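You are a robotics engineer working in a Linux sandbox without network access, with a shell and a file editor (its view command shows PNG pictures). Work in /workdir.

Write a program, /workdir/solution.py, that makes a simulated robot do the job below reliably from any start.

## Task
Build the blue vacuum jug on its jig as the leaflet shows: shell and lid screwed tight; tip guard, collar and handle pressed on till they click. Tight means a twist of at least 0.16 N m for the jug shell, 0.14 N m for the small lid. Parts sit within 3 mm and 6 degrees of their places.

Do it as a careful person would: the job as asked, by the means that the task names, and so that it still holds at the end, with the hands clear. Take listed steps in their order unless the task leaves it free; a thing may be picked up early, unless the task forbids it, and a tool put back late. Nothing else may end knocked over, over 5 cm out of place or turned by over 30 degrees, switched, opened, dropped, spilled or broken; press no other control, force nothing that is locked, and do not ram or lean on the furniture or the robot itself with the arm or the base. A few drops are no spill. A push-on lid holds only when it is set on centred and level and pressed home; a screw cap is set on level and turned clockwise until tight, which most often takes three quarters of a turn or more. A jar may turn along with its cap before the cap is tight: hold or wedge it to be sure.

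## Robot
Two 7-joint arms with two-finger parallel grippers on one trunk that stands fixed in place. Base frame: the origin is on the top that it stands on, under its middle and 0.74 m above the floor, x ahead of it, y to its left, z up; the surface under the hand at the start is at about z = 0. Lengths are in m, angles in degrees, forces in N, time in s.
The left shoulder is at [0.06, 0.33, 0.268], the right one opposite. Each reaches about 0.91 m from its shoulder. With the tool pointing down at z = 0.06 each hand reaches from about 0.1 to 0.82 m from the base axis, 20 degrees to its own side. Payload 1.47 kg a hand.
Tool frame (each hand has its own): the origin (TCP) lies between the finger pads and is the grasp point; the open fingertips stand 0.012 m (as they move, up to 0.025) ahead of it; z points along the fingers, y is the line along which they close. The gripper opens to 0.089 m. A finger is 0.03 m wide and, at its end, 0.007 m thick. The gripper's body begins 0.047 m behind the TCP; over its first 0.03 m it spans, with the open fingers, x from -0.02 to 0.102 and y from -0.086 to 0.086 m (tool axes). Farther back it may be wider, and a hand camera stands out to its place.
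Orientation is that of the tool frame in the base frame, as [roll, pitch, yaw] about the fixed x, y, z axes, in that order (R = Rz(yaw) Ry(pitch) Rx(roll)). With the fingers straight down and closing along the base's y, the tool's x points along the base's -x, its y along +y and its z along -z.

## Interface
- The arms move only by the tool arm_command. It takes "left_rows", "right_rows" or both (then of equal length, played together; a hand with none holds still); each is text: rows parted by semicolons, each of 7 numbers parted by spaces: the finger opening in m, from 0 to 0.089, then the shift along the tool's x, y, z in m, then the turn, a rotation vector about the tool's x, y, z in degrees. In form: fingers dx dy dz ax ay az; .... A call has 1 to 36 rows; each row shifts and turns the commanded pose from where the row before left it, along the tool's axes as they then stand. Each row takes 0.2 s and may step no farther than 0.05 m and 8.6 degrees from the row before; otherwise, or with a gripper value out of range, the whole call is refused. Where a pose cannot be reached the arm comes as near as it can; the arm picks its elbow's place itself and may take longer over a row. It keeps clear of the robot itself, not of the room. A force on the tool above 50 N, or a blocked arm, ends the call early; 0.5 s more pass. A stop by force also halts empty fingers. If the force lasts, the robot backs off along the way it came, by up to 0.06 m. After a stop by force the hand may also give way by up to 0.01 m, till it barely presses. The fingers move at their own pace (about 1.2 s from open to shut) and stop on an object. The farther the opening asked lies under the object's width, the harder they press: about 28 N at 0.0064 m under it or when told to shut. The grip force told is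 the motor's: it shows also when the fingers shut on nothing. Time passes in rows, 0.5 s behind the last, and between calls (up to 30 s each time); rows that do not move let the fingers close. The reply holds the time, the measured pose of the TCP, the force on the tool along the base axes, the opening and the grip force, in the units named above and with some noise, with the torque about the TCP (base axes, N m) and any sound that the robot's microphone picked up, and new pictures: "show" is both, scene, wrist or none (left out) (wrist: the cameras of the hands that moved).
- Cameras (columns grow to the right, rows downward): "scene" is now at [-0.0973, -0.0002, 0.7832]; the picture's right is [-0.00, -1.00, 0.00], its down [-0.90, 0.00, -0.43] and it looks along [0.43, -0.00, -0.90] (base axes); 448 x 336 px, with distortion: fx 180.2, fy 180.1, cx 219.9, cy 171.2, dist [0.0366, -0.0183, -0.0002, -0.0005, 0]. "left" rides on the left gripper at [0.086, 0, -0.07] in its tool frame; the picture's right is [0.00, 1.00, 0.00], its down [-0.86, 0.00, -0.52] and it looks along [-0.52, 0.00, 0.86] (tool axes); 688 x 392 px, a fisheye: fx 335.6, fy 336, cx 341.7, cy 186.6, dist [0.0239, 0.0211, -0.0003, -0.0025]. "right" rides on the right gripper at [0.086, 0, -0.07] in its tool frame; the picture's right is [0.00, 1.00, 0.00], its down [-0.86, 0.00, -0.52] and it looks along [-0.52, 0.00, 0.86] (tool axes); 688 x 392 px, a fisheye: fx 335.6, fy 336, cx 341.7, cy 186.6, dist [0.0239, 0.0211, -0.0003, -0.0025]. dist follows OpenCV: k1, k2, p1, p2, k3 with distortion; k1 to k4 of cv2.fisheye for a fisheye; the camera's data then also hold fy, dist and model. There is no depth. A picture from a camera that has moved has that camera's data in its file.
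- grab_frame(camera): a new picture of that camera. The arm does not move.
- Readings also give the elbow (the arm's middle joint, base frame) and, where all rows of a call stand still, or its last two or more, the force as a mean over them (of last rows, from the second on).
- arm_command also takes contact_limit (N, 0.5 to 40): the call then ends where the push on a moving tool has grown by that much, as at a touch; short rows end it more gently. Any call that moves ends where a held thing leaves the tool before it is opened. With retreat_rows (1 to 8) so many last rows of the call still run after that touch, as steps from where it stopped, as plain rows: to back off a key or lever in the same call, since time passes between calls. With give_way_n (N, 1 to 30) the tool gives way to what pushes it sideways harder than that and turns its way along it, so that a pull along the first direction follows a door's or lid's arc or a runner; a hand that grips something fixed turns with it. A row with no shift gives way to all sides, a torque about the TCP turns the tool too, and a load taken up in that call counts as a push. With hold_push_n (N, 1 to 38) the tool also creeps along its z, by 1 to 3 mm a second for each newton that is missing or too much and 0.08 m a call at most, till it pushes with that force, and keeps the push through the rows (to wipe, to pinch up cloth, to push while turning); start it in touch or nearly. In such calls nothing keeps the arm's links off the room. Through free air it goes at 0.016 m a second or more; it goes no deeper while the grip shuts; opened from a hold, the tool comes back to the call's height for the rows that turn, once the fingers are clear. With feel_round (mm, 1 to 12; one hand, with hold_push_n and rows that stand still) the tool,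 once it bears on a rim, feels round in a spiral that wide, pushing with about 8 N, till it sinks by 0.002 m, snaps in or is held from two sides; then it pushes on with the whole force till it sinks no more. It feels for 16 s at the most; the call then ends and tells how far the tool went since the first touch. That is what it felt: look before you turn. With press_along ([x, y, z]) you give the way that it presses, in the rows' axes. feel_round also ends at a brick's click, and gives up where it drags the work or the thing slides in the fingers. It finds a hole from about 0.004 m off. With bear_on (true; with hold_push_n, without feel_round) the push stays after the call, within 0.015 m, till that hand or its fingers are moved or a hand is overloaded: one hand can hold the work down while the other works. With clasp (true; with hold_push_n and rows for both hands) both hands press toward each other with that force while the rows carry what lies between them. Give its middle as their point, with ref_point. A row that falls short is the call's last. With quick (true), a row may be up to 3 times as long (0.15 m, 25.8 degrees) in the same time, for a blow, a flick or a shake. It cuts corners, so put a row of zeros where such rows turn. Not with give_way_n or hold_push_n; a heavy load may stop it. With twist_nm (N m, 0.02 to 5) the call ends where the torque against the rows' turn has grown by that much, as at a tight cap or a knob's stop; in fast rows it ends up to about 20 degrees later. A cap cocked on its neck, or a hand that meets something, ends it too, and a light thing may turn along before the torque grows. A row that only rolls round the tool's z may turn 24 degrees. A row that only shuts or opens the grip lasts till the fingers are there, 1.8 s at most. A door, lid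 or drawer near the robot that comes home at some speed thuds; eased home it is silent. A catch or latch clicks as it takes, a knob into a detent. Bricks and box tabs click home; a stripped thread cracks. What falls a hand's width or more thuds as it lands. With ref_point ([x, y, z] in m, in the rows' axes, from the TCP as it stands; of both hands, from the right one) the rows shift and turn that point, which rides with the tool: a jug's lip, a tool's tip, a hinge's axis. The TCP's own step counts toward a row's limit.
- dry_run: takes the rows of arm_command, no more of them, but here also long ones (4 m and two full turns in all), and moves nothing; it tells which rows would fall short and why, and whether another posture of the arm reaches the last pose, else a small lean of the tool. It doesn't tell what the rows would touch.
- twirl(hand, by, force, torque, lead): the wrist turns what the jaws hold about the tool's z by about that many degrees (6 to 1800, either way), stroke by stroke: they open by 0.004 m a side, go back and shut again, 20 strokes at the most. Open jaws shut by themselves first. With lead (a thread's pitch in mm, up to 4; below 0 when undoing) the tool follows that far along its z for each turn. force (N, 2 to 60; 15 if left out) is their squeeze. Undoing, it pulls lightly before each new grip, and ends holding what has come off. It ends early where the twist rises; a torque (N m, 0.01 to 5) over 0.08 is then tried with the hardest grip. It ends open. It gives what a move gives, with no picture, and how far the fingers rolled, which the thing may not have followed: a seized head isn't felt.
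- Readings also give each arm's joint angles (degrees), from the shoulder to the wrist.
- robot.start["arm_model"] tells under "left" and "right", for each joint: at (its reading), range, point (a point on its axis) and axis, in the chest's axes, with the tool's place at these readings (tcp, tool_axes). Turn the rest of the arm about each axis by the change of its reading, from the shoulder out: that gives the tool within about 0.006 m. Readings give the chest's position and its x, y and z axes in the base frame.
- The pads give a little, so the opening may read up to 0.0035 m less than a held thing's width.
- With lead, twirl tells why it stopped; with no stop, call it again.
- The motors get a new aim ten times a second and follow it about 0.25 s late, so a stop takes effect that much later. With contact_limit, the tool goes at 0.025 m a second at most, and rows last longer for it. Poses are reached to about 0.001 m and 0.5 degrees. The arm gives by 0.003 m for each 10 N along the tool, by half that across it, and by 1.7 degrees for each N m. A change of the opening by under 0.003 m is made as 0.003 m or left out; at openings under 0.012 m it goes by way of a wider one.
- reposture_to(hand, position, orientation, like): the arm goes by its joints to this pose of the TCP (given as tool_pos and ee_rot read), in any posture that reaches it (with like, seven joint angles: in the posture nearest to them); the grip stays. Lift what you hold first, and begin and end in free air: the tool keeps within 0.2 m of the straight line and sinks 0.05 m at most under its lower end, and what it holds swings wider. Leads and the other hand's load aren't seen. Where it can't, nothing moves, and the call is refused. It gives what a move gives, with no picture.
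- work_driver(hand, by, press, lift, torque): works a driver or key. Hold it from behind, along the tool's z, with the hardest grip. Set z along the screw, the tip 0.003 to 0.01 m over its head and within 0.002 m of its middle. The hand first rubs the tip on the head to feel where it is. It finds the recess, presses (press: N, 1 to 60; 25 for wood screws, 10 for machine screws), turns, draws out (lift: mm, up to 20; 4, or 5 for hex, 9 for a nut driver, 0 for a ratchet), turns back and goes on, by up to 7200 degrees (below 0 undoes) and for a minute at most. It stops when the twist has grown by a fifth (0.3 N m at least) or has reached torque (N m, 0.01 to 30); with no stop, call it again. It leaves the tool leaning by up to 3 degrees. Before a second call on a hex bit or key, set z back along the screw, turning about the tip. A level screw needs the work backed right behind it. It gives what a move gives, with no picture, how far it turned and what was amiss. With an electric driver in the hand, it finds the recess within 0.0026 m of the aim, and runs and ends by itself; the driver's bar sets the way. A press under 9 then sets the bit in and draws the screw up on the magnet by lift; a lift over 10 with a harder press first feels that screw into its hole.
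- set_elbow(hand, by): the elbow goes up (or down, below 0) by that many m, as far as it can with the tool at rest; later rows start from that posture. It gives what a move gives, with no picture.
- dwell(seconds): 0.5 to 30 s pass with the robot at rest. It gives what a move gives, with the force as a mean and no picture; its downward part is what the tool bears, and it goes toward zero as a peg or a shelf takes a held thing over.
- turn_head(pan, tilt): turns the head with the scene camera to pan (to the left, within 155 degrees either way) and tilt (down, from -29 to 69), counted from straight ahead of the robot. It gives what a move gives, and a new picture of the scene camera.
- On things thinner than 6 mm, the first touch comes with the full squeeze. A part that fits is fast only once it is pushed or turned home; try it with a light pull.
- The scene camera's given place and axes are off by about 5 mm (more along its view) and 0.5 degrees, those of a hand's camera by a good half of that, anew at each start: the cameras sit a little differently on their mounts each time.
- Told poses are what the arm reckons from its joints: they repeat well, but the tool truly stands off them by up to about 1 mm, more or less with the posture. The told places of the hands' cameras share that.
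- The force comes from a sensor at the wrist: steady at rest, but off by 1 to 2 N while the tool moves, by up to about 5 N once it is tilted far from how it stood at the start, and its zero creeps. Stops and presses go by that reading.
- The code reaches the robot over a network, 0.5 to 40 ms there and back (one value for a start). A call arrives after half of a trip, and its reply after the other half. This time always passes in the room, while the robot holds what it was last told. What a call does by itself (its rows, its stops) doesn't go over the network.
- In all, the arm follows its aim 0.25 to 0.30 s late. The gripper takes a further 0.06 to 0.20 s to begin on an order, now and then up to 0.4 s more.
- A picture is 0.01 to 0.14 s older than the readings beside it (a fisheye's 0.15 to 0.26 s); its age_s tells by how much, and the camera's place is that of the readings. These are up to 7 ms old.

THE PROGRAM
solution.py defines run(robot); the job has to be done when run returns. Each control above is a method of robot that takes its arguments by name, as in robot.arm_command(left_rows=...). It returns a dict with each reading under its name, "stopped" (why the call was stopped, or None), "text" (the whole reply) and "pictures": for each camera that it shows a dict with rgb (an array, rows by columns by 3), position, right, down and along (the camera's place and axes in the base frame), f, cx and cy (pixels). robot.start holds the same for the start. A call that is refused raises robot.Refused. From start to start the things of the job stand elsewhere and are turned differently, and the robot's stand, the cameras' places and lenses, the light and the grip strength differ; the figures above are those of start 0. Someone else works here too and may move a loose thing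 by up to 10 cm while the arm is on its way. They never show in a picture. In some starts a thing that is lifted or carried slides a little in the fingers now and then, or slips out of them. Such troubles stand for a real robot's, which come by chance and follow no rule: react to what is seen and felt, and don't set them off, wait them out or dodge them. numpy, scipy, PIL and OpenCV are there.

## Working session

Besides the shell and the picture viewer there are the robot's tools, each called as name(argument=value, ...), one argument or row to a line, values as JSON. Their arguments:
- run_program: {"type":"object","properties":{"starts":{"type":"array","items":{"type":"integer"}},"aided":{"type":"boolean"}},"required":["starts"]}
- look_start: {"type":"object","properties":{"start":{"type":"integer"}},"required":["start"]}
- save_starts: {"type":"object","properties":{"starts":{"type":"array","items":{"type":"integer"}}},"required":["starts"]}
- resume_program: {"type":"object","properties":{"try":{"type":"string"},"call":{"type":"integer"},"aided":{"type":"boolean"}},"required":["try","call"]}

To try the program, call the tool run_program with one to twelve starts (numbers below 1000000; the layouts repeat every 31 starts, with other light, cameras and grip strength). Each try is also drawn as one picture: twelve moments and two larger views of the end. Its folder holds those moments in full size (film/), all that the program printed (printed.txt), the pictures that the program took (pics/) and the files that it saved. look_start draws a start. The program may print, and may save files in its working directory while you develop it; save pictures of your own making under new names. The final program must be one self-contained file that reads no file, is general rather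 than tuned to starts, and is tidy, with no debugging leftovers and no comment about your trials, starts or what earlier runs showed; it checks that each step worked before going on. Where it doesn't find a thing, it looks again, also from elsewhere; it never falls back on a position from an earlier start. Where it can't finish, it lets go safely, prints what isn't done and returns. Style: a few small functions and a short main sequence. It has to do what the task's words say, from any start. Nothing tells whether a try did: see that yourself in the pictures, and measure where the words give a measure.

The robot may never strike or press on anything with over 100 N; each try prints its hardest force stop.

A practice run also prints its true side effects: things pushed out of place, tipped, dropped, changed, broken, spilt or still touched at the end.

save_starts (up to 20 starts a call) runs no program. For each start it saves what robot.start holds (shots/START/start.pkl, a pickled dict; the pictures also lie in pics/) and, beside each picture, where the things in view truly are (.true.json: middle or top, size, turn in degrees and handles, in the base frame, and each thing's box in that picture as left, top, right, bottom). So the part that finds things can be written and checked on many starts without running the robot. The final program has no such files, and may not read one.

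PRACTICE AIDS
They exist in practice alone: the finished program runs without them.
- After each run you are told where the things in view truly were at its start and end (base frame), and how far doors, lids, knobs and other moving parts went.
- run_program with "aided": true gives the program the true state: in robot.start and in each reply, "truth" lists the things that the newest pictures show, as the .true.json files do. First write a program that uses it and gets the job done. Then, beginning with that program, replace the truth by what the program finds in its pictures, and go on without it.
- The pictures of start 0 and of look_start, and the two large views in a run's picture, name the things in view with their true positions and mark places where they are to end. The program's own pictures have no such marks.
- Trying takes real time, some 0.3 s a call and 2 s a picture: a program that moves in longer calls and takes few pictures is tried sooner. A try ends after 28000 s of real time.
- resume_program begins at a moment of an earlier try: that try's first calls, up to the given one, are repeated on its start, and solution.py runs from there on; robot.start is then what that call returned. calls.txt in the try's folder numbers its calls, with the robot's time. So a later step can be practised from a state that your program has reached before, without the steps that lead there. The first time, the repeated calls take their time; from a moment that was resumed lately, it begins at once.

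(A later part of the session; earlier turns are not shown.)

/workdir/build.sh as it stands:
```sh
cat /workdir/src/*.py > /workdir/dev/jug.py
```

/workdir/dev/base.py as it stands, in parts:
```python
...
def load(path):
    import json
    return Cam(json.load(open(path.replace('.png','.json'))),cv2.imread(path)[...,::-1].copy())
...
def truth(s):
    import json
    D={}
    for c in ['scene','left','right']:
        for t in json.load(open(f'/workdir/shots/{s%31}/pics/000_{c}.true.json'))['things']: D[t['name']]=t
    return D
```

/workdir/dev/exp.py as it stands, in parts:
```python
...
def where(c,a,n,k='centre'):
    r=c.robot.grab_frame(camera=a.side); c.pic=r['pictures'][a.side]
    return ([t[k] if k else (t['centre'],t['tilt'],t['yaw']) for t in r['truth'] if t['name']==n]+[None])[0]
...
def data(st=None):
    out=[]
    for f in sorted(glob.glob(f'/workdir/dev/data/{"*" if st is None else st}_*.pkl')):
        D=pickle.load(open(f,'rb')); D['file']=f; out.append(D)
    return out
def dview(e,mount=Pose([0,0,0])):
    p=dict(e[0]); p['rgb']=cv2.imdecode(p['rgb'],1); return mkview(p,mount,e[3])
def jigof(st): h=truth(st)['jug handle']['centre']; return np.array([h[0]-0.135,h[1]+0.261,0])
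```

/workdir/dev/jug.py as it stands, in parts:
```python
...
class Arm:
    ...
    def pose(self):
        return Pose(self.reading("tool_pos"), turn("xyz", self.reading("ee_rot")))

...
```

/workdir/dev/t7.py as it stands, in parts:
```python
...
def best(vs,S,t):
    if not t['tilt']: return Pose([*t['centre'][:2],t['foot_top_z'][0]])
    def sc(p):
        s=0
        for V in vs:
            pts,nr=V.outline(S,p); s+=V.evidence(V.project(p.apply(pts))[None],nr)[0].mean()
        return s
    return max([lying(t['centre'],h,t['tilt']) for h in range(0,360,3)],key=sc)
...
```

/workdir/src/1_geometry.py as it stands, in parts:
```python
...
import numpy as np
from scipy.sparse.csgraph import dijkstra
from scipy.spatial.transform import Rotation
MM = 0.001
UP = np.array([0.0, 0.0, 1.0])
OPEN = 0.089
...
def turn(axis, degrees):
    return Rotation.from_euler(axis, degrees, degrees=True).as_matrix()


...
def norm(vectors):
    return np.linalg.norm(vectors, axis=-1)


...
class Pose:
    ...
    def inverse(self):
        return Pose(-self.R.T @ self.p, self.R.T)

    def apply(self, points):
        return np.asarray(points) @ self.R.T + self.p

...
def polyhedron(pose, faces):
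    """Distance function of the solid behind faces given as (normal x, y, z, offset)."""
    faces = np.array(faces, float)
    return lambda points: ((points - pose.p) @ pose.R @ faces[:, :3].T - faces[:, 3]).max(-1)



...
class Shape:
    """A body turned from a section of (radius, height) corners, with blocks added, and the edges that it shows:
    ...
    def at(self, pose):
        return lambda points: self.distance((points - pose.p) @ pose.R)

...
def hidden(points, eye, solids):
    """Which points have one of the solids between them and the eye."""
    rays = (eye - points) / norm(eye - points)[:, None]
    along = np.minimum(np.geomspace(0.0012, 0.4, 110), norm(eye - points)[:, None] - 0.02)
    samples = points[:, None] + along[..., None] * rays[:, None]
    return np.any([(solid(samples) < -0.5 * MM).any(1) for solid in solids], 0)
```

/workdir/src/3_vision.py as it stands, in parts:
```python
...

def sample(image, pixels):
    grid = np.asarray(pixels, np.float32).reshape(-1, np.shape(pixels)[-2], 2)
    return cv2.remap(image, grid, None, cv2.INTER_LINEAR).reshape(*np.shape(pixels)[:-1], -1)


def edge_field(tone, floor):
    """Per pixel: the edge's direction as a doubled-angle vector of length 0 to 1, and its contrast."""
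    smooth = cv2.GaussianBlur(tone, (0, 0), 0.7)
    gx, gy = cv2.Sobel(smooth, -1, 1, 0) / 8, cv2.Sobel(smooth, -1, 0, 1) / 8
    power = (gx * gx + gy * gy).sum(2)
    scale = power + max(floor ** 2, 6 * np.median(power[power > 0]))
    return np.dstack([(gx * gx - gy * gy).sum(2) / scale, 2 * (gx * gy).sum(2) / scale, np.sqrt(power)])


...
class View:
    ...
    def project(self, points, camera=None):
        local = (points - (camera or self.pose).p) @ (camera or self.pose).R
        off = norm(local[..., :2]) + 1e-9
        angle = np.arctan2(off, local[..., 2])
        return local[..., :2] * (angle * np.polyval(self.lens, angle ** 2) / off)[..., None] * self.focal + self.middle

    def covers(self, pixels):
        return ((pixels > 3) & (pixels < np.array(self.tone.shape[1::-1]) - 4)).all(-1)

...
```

View /workdir/m1.png

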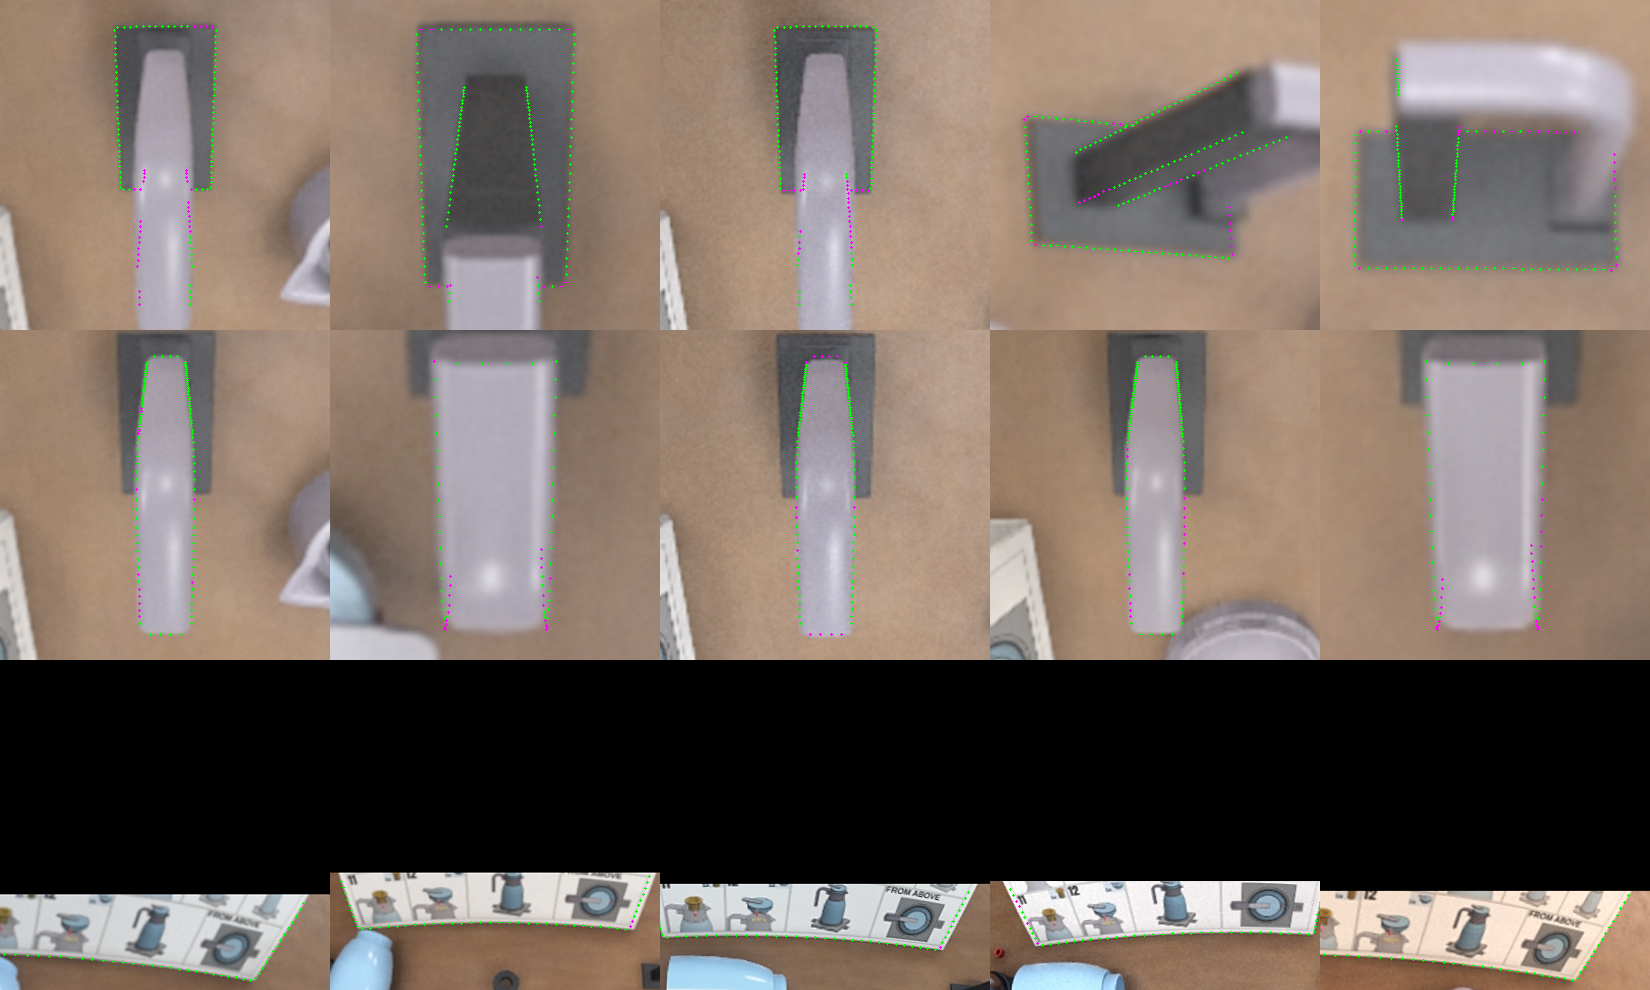

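```bash
cd /workdir
cat > src/2_parts.py <<'E'


# ---------------------------------------------------------------- the things on the bench

def smooth(*corners):
    """A rounded run of a section through the given (radius, height) corners."""
    radii, heights = np.array(corners, float).T
    steps = np.linspace(heights[0], heights[-1], int((heights[-1] - heights[0]) / 2))
    return list(zip(PchipInterpolator(heights, radii)(steps), steps))


def tube(inner, outer, height):
    section = [(inner, 0), (outer, 0), (outer, height), (inner, height)]
    return Shape(section, rims=section[1:])


def oblong(x0, x1, half, z):
    return [(x1, -half, z), (x0, -half, z), (x0, half, z), (x1, half, z), (x1, -half, z)]


def lying(height, tilt):
    return Pose([0, 0, height * MM], turn("y", tilt))


@dataclass(eq=False)
class Thing:
    """What a thing looks like, and where it is. `tint` is its log colour, seen from above, less the bench's."""
    name: str
    shape: Shape
    tint: tuple
    headings: range = range(1)
    tumbled: tuple = ()
    pose: Pose = None


JIG = Thing("jig", Shape(
    blocks=[[(-60, 60), (-60, 60), (0, 12)], [(-12, 12), (-82, 82), (0, 3)]],
    lines=[oblong(-60, 60, 60, 12)] + [[(-12, s * 62, 3), (-12, s * 82.3, 3), (12, s * 82.3, 3), (12, s * 62, 3)]
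                                       for s in (-1, 1)]), (0, 0, 0), range(-40, 41, 5))
CUP = Thing("cup", Shape([(7, 0), (40.7, 0), (40.7, 33), (36.5, 33), (36.5, 12), (7, 12)],
                         rims=[(40.7, 0), (40.7, 33), (36.5, 33)]), (0, 0, 0))
STAND = Thing("handle stand", Shape(
    blocks=[[(-33, 41), (-20, 20), (0, 4)], [(13, 27), (-8, 8), (0, 103)]],
    lines=[oblong(-33, 40.6, 20, 4)] + [[(x, y, 10), (x, y, 103)] for x in (13.3, 27.2) for y in (-7.8, 7.8)]),
    (0, 0, 0), range(0, 360, 10))
CAP = Thing("base cap", Shape([(0, 0), (44, 0), (44, 12), (39.5, 12), (39.5, 20), (37.2, 20), (37.2, 10), (0, 10)],
                              rims=[(44, 12), (39.5, 20.1), (37.2, 20.1), (37.2, 10.3)]), (0, 0, 0))
GUARD = Thing("tip guard", tube(4.8, 7.45, 11.1), (0, 0, 0))
CUSHION = Thing("cushion", tube(7.9, 18.1, 11.7), (0, 0, 0))
LINER = Thing("liner", Shape(
    [(0, 0), (3.5, 0), (3.5, 8), *smooth((29, 8), (33.5, 12), (34.8, 20), (34.8, 68), (31.8, 86), (26.2, 100), (19.2, 111)),
     (19.2, 135.8), (15.3, 135.8), (15.3, 100), (0, 100)], rims=[(19.2, 135.8), (15.3, 135.8)]),
    (0, 0, 0), tumbled=(lying(26.5, 75.2),))
GASKET = Thing("gasket", tube(14.6, 22.2, 11), (0, 0, 0))
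SHELL = Thing("shell", Shape(
    [(42, 0), *smooth((44, 0), (44.2, 30), (43.4, 60), (41.2, 85), (36.8, 104), (30.3, 120.7)),
     (25.2, 120.7), (25.2, 136.4), (22.5, 136.4), (22.5, 117), (33, 104), (40, 60)],
    rims=[(44, 0), (30.3, 120.7), (25.2, 136.4), (22.5, 136.4)]), (0, 0, 0), tumbled=(lying(47.7, 93.6),))
RING = Thing("trim ring", Shape([(26.3, 0), (31, 0), (31, 4.3), (26.3, 4.3)], rims=[(26.3, 4.3), (31, 4.3)]), (0, 0, 0))
COLLAR = Thing("collar", Shape(
    [(26, 0), (30.6, 0), (29.7, 8), (29.7, 35), (22.5, 35), (22.5, 14), (15.5, 14), (15.5, 11), (26, 11)],
    rims=[(30.6, 0.2), (29.7, 35), (22.5, 35)], blocks=[[(-44, -28), (-7.8, 7.8), (12, 25)], [(20, 38), (-7, 7), (27, 36)]],
    lines=[[(25.4, -15.5, 35), (43.9, 0, 35.6), (25.4, 15.5, 35)], oblong(-44, -30, 7.9, 25.1)[:4],
           oblong(-40.7, -32.5, 4.1, 25.1)]), (0, 0, 0), range(0, 360, 10))
HANDLE = Thing("handle", Shape(
    blocks=[[(-16, 27), (-6.5, 6.5), (104, 114)], [(-26, -19), (-6.5, 6.5), (15, 106)], [(16, 23.5), (-4, 4), (94, 104)]],
    lines=[[(27.3, y, 110.8), (-7.8, y, 110.8), (-19.5, y, 105.9), (-24.4, y, 94.2), (-24.4, y, 16)] for y in (-7.45, 7.45)]
    + [[(x, -6, z), (x, 6, z)] for x, z in ((27.3, 114.1), (-26.3, 16))]), (0, 0, 0), range(0, 360, 10))
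STRAINER = Thing("strainer", Shape(
    [(0, 0), (13, 0), (14, 40), (21.2, 40), (21.2, 42), (12.5, 42), (12, 2), (0, 2)],
    rims=[(13, 0), (21.2, 42), (12.5, 42)]), (0, 0, 0))
LID = Thing("lid", Shape(
    [(0, 0), (21, 0), (21, 13), (30.1, 13), (30.1, 25), (0, 25)], rims=[(30.1, 14.5), (30.1, 25.1)],
    blocks=[[(-44, 3), (-7, 7), (25, 27)], [(-44, -30), (-7, 7), (27, 31)]],
    lines=[[(-40, -7, 31.3), (3.7, -7, 27), (3.7, 7, 27), (-40, 7, 31.3)], [(-44.3, -3, 31.3), (-44.3, 3, 31.3)]]),
    (0, 0, 0), range(0, 360, 10))
LEAFLET = Shape(lines=[[(153, -210, 265), (0, -210, 0), (0, 210, 0), (153, 210, 265)]])
E
sed -i 's/^from scipy.sparse.csgraph/from scipy.interpolate import PchipInterpolator\nfrom scipy.sparse.csgraph/' src/1_geometry.py
cat >> src/3_vision.py <<'E'

    def plan(self, level, cell):
        """The picture laid onto the level plane at that height: cell centres, log colours and what is in sight."""
        def grid(step):
            x, y = (np.arange(low, high, step) + step / 2 for low, high in BENCH)
            return np.stack(np.broadcast_arrays(x[:, None], y, level), -1)
        places, coarse = grid(cell), grid(0.02)
        pixels = self.project(places)
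        blocked = hidden(coarse.reshape(-1, 3), self.pose.p, self.blinds).reshape(coarse.shape[:2])
        clear = self.covers(pixels) & (cv2.resize(np.float32(blocked), places.shape[1::-1]) < 0.5)
        blur = 0.4 * cell * self.focal[0] / (self.pose.p[2] - level)
        return places, sample(cv2.GaussianBlur(self.tone, (0, 0), blur), pixels), clear

    @cached_property
    def bench_tone(self):
        _, tones, clear = self.plan(0, 0.01)
        return np.median(tones[clear], 0)

    def guesses(self, thing, rest, headings, count=3):
        """The poses, resting that way, at which the thing's top outline and colour match the picture best."""
        eye = rest.inverse().apply(3 * UP)
        points, directions = thing.shape.edges(eye)
        shown = ~hidden(points, eye, [thing.shape.distance]) & (abs(directions @ rest.R[2]) < 0.7)
        points, directions = rest.apply(points[shown]), directions[shown] @ rest.R.T
        level = np.percentile(points[:, 2], 60)
        near = abs(points[:, 2] - level) < (0.03 if rest.tilt else 0.012)
        middle = (points[near].min(0) + points[near].max(0)) * [0.5, 0.5, 0]
        points, directions = points[near] - middle, directions[near]
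        cell = 0.0045 if rest.tilt else float(np.clip(thing.shape.radius / 12, 0.0012, 0.002))
        places, tones, clear = self.plan(level, cell)
        edges = edge_field(tones, 0.04)[..., :2] * clear[..., None]
        half = int(norm(points[:, :2]).max() / cell) + 2
        maps = []
        for degrees in headings:
            spin = turn("z", degrees)
            cells = np.round(points @ spin[1::-1].T / cell).astype(np.int32) + half
            dx, dy = (directions @ spin[:2].T).T
            kernels = np.zeros((3, 2 * half + 1, 2 * half + 1), np.float32)
            np.add.at(kernels[:2].transpose(2, 1, 0), tuple(cells.T), np.column_stack([dx * dx - dy * dy, -2 * dx * dy]))
            cv2.fillConvexPoly(kernels[2], cv2.convexHull(cells), 1)
            tint = cv2.filter2D(tones - self.bench_tone, -1, kernels[2] / kernels[2].sum())
            maps.append((sum(cv2.filter2D(edges[..., k], -1, kernels[k]) for k in (0, 1)) / len(points), tint))
        return places, maps, middle
E
cat >> src/1_geometry.py <<'E'
E
sed -i 's/^from dataclasses import dataclass, field/from dataclasses import dataclass, field\nfrom functools import cached_property/; s/^OPEN = 0.089/OPEN = 0.089\nBENCH = ((-0.04, 0.68), (-0.72, 0.84))/' src/1_geometry.py
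sh build.sh; cd dev; cat > det.py <<'E'
from fit import *
NAMES={'small base cap':CAP,'tip guard':GUARD,'rubber cushion':CUSHION,'glass liner':LINER,'neck gasket':GASKET,'jug shell':SHELL,'trim ring':RING,'spout collar':COLLAR,'short strainer':STRAINER,'small lid':LID,'cup':CUP,'jig':JIG,'stand':STAND}
def alldata():
    out=data()
    for f in sorted(glob.glob('/workdir/dev/data_old/*.pkl')): out.append(pickle.load(open(f,'rb')))
    return out
def tru(st,n):
    if n in('cup','jig','stand'): return dict(centre=jigof(st)+{'cup':[.125,.27,0],'jig':[0,0,0],'stand':[.135,-.257,0]}[n],tilt=0,yaw=0)
    return truth(st)[n]
def lsolid(st):
    c=truth(st)['leaflet']['centre']; return polyhedron(Pose([c[0]-0.0965,c[1],0]),[(-0.87,0,0.5,0),(1,0,0,0.193),(0,1,0,0.21),(0,-1,0,0.21),(0,0,1,0.265)])
E
cat > t9.py <<'E'
from det import *
import collections
R=collections.defaultdict(list); t0=time.time()
for D in alldata()[::2]:
    st=D['start']
    for k in D:
        if k[0]!='survey': continue
        V=dview(D[k]); V.blinds.append(lsolid(st))
        for n,th in NAMES.items():
            t=tru(st,n); rest=th.tumbled[0] if t['tilt'] else Pose([0,0,0])
            places,maps,mid=V.guesses(th,rest,range(0,360,10) if t['tilt'] else th.headings)
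            sc=np.array([m[0] for m in maps]); best=sc.max(0); near=norm(places[...,:2]-t['centre'][:2])<(0.03 if t['tilt'] else 0.016)
            i=np.unravel_index(np.where(near,best,-1).argmax(),best.shape); far=norm(places[...,:2]-t['centre'][:2])>0.04
            R[n+('L' if t['tilt'] else '')].append((st,best[i],best[far].max(),*maps[sc[:,i[0],i[1]].argmax()][1][i]))
    print(st,round(time.time()-t0),end='; ')
pickle.dump(dict(R),open('/tmp/R.pkl','wb')); print()
for n,r in R.items():
    r=np.array(r); b=np.array([r[r[:,0]==s,1].max() for s in np.unique(r[:,0])]); g=r[r[:,1]>0.7*np.median(b)]
    tint=g[:,3:]; m=tint.mean(1); ch=tint-m[:,None]
    print(f'{n:16s} best true',b.min().round(2),np.median(b).round(2),'false',np.median(r[:,2]).round(2),r[:,2].max().round(2),'tint',np.median(tint,0).round(2),'bright sd',m.std().round(2),'chroma sd',ch.std(0).round(2),len(g))
E
python3 t9.py
```

```text
0 42; 28 83; 30 130; 8 176; 17 223; 21 268; 26 313; 4 355; 9 396; 
small base cap   best true 0.69 0.76 false 0.68 0.89 tint [0.01 0.18 0.46] bright sd 0.11 chroma sd [0.01 0.01 0.01] 26
tip guard        best true 0.73 0.76 false 0.76 0.95 tint [ 0.02 -0.45 -0.33] bright sd 0.16 chroma sd [0.1  0.05 0.06] 33
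rubber cushion   best true 0.69 0.82 false 0.78 0.87 tint [-0.61 -0.45 -0.25] bright sd 0.12 chroma sd [0.01 0.   0.01] 26
glass liner      best true 0.07 0.85 false 0.87 0.94 tint [-0.61 -0.46 -0.12] bright sd 0.23 chroma sd [0.02 0.01 0.02] 18
neck gasket      best true 0.98 0.98 false 0.88 0.97 tint [0.13 0.29 0.43] bright sd 0.1 chroma sd [0.02 0.   0.02] 27
jug shellL       best true 0.74 0.76 false 0.59 0.73 tint [0.17 0.56 0.88] bright sd 0.07 chroma sd [0.02 0.   0.02] 21
trim ring        best true 0.75 0.89 false 0.86 0.91 tint [0.09 0.16 0.24] bright sd 0.13 chroma sd [0.02 0.   0.02] 26
spout collar     best true 0.77 0.79 false 0.63 0.76 tint [-0.15  0.01  0.26] bright sd 0.08 chroma sd [0.01 0.01 0.01] 31
short strainer   best true 0.85 0.93 false 0.98 0.99 tint [ 0.03  0.   -0.45] bright sd 0.33 chroma sd [0.11 0.04 0.14] 29
small lid        best true 0.83 0.84 false 0.7 0.76 tint [0.38 0.69 0.94] bright sd 0.09 chroma sd [0.02 0.01 0.02] 30
cup              best true 0.61 0.86 false 0.71 0.83 tint [-0.84 -0.6  -0.38] bright sd 0.13 chroma sd [0.06 0.01 0.05] 22
jig              best true 0.85 0.86 false 0.32 0.44 tint [0.4  0.64 0.8 ] bright sd 0.13 chroma sd [0.02 0.   0.02] 35
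stand            best true 0.68 0.71 false 0.56 0.73 tint [-0.67 -0.46 -0.24] bright sd 0.09 chroma sd [0.01 0.01 0.02] 33
glass linerL     best true 0.47 0.47 false 0.59 0.63 tint [-0.1   0.03  0.27] bright sd 0.07 chroma sd [0.01 0.   0.02] 4
jug shell        best true 0.87 0.88 false 0.75 0.84 tint [-0.55 -0.14  0.21] bright sd 0.02 chroma sd [0.08 0.01 0.07] 5
```

```bash
cd /workdir && python3 - <<'E'
s=open('src/3_vision.py').read()
s=s[:s.index('    def plan(self')]
s+='''    def plan(self, level, cell):
        """The picture laid onto the level plane at that height: cell centres, log colours and what is in sight."""
        places = bench_grid(level, cell)
        pixels = self.project(places)
        eye = self.pose.p
        behind = eye + (places - eye) * eye[2] / (eye[2] - level)
        blocked = sample(self.shadow, (behind[..., 1::-1] - BENCH[::-1, 0]) / 0.015)[..., 0] > 0.5
        blur = 0.4 * cell * self.focal[0] / (eye[2] - level)
        return places, sample(cv2.GaussianBlur(self.tone, (0, 0), blur), pixels), self.covers(pixels) & ~blocked

    @cached_property
    def shadow(self):
        """A coarse map of the parts of the bench that the blinds hide."""
        places = bench_grid(0, 0.015)
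        return np.float32(hidden(places.reshape(-1, 3), self.pose.p, self.blinds).reshape(places.shape[:2]))

    @cached_property
    def bench_tone(self):
        _, tones, clear = self.plan(0, 0.01)
        return np.median(tones[clear], 0)

    def guesses(self, thing, rest):
        """(score, pose) for the places where the thing, resting that way, matches the picture in outline and tint."""
        eye = rest.inverse().apply(3 * UP)
        points, directions = thing.shape.edges(eye)
        shown = ~hidden(points, eye, [thing.shape.distance]) & (abs(directions @ rest.R[2]) < 0.7)
        points, directions = rest.apply(points[shown]), directions[shown] @ rest.R.T
        level = np.percentile(points[:, 2], 70 - rest.tilt / 3)
        near = abs(points[:, 2] - level) < 0.012 + rest.tilt / 5000
        middle = (points[near].min(0) + points[near].max(0)) / 2 * [1, 1, 0] * (rest.tilt > 0)
        points, directions = points[near] - middle, directions[near]
        size = np.median(norm(points[:, :2]))
        cell = max(0.0015, size / (12 if rest.tilt else 20))
        places, tones, clear = self.plan(level, cell)
        edges = cv2.split(edge_field(tones, 0.04) * clear[..., None])
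        half = int(norm(points[:, :2]).max() / cell) + 2
        spins, maps = [turn("z", d) for d in (range(0, 360, 10) if rest.tilt else thing.headings)], []
        for spin in spins:
            dx, dy = spin[:2] @ directions.T
            kernels = np.zeros((2 * half + 1, 2 * half + 1, 2), np.float32)
            np.add.at(kernels, tuple(np.round(spin[:2] @ points.T / cell).astype(int) + half),
                      np.column_stack([dx * dx - dy * dy, -2 * dx * dy]) / len(points))
            maps.append(sum(cv2.filter2D(edges[k], -1, kernels[..., k]) for k in (0, 1)))
        tints = (cv2.GaussianBlur(tones, (0, 0), 0.5 * size / cell) - self.bench_tone) @ TINT_AXES
        self.debug = places, np.max(maps, 0), tints
        unlike = np.maximum(0, abs(tints - thing.tint) - np.array([0.3, 0.06, 0.03]) * thing.sheen) @ [0.5, 2, 4]
        scores, found = np.max(maps, 0) - unlike, []
        for _ in range(3):
            best = np.unravel_index(scores.argmax(), scores.shape)
            spin = spins[np.argmax([m[best] for m in maps])]
            found.append((scores[best], Pose(places[best] * [1, 1, 0] - spin @ middle, spin) @ rest))
            scores[norm(places - places[best]) < 0.025] = -1
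        return found
'''
s=s.replace('''def edge_field(''','''def bench_grid(level, cell):
    x, y = (np.arange(low, high, cell) for low, high in BENCH)
    return np.stack(np.broadcast_arrays(x[:, None], y, level), -1)


def edge_field(''').replace('''def sample(image''','''TINT_AXES = np.array([[1 / 3, -1, -0.5], [1 / 3, 0, 1], [1 / 3, 1, -0.5]])


def sample(image''')
open('src/3_vision.py','w').write(s)
s=open('src/1_geometry.py').read()
s=s.replace("BENCH = ((-0.04, 0.68), (-0.72, 0.84))","BENCH = np.array([(-0.04, 0.68), (-0.72, 0.84)])")
open('src/1_geometry.py','w').write(s)
s=open('src/2_parts.py').read()
s=s.replace("    tumbled: tuple = ()\n","    tumbled: tuple = ()\n    sheen: float = 1.0\n")
open('src/2_parts.py','w').write(s)
E
sh build.sh; cd dev; cat > t9.py <<'E'
from det import *
import collections
R=collections.defaultdict(list); t0=time.time()
for D in alldata()[::2]:
    st=D['start']
    for k in D:
        if k[0]!='survey': continue
        V=dview(D[k]); V.blinds.append(lsolid(st))
        for n,th in NAMES.items():
            t=tru(st,n); rest=th.tumbled[0] if t['tilt'] else Pose([0,0,0])
            V.guesses(th,rest); places,best,tints=V.debug
            near=norm(places[...,:2]-t['centre'][:2])<(0.03 if t['tilt'] else 0.016)
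            i=np.unravel_index(np.where(near,best,-1).argmax(),best.shape); far=norm(places[...,:2]-t['centre'][:2])>0.04
            R[n+('L' if t['tilt'] else '')].append((st,best[i],best[far].max(),*tints[i]))
    print(st,round(time.time()-t0),end='; ')
print()
for n,r in R.items():
    r=np.array(r); b=np.array([r[r[:,0]==s,1].max() for s in np.unique(r[:,0])]); g=r[r[:,1]>0.7*np.median(b)]
    tint=g[:,3:]
    print(f'{n:16s} best true',b.min().round(2),np.median(b).round(2),'false',np.median(r[:,2]).round(2),r[:,2].max().round(2),'tint',np.median(tint,0).round(2),'lo',tint.min(0).round(2),'hi',tint.max(0).round(2),len(g))
E
python3 t9.py
```

```text
0 26; 28 51; 30 77; 8 102; 17 127; 21 151; 26 176; 4 202; 9 227; 
small base cap   best true 0.68 0.77 false 0.69 0.91 tint [ 0.29  0.47 -0.05] lo [ 0.09  0.42 -0.07] hi [ 0.66  0.51 -0.01] 26
tip guard        best true 0.68 0.77 false 0.81 0.97 tint [-0.36 -0.39 -0.28] lo [-0.69 -0.69 -0.47] hi [-0.06 -0.03 -0.13] 33
rubber cushion   best true 0.7 0.82 false 0.79 0.87 tint [-0.49  0.35 -0.01] lo [-0.79  0.31 -0.03] hi [-0.3   0.41 -0.  ] 26
glass liner      best true 0.06 0.87 false 0.84 0.93 tint [-0.52  0.54 -0.11] lo [-0.84  0.47 -0.15] hi [ 0.1   0.6  -0.07] 18
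neck gasket      best true 0.98 0.98 false 0.87 0.97 tint [0.07 0.22 0.  ] lo [-0.29  0.15 -0.01] hi [0.18 0.3  0.01] 27
jug shellL       best true 0.51 0.75 false 0.6 0.72 tint [0.52 0.69 0.04] lo [0.41 0.62 0.03] hi [0.61 0.73 0.06] 18
trim ring        best true 0.81 0.91 false 0.86 0.89 tint [ 0.14  0.07 -0.01] lo [-0.06  0.02 -0.02] hi [0.39 0.19 0.01] 26
spout collar     best true 0.74 0.8 false 0.61 0.75 tint [-0.14  0.38 -0.05] lo [-0.36  0.33 -0.07] hi [ 0.1   0.47 -0.02] 31
short strainer   best true 0.85 0.93 false 0.97 0.99 tint [-0.35 -0.53  0.19] lo [-0.72 -0.8   0.04] hi [0.62 0.39 0.29] 29
small lid        best true 0.82 0.86 false 0.7 0.76 tint [0.67 0.57 0.02] lo [0.54 0.43 0.  ] hi [0.86 0.63 0.06] 30
cup              best true 0.62 0.87 false 0.72 0.83 tint [-0.57  0.44  0.  ] lo [-0.85  0.06 -0.07] hi [-0.39  0.49  0.01] 21
jig              best true 0.78 0.79 false 0.33 0.41 tint [0.62 0.39 0.02] lo [0.26 0.32 0.01] hi [0.77 0.5  0.03] 35
stand            best true 0.68 0.71 false 0.56 0.76 tint [-0.38  0.36 -0.01] lo [-0.52  0.32 -0.03] hi [-0.13  0.45  0.01] 33
glass linerL     best true 0.49 0.49 false 0.61 0.62 tint [ 0.12  0.41 -0.04] lo [ 0.1   0.34 -0.05] hi [ 0.19  0.43 -0.04] 4
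jug shell        best true 0.89 0.89 false 0.74 0.81 tint [-0.31  0.77  0.02] lo [-0.35  0.35  0.  ] hi [-0.26  0.83  0.04] 5
```

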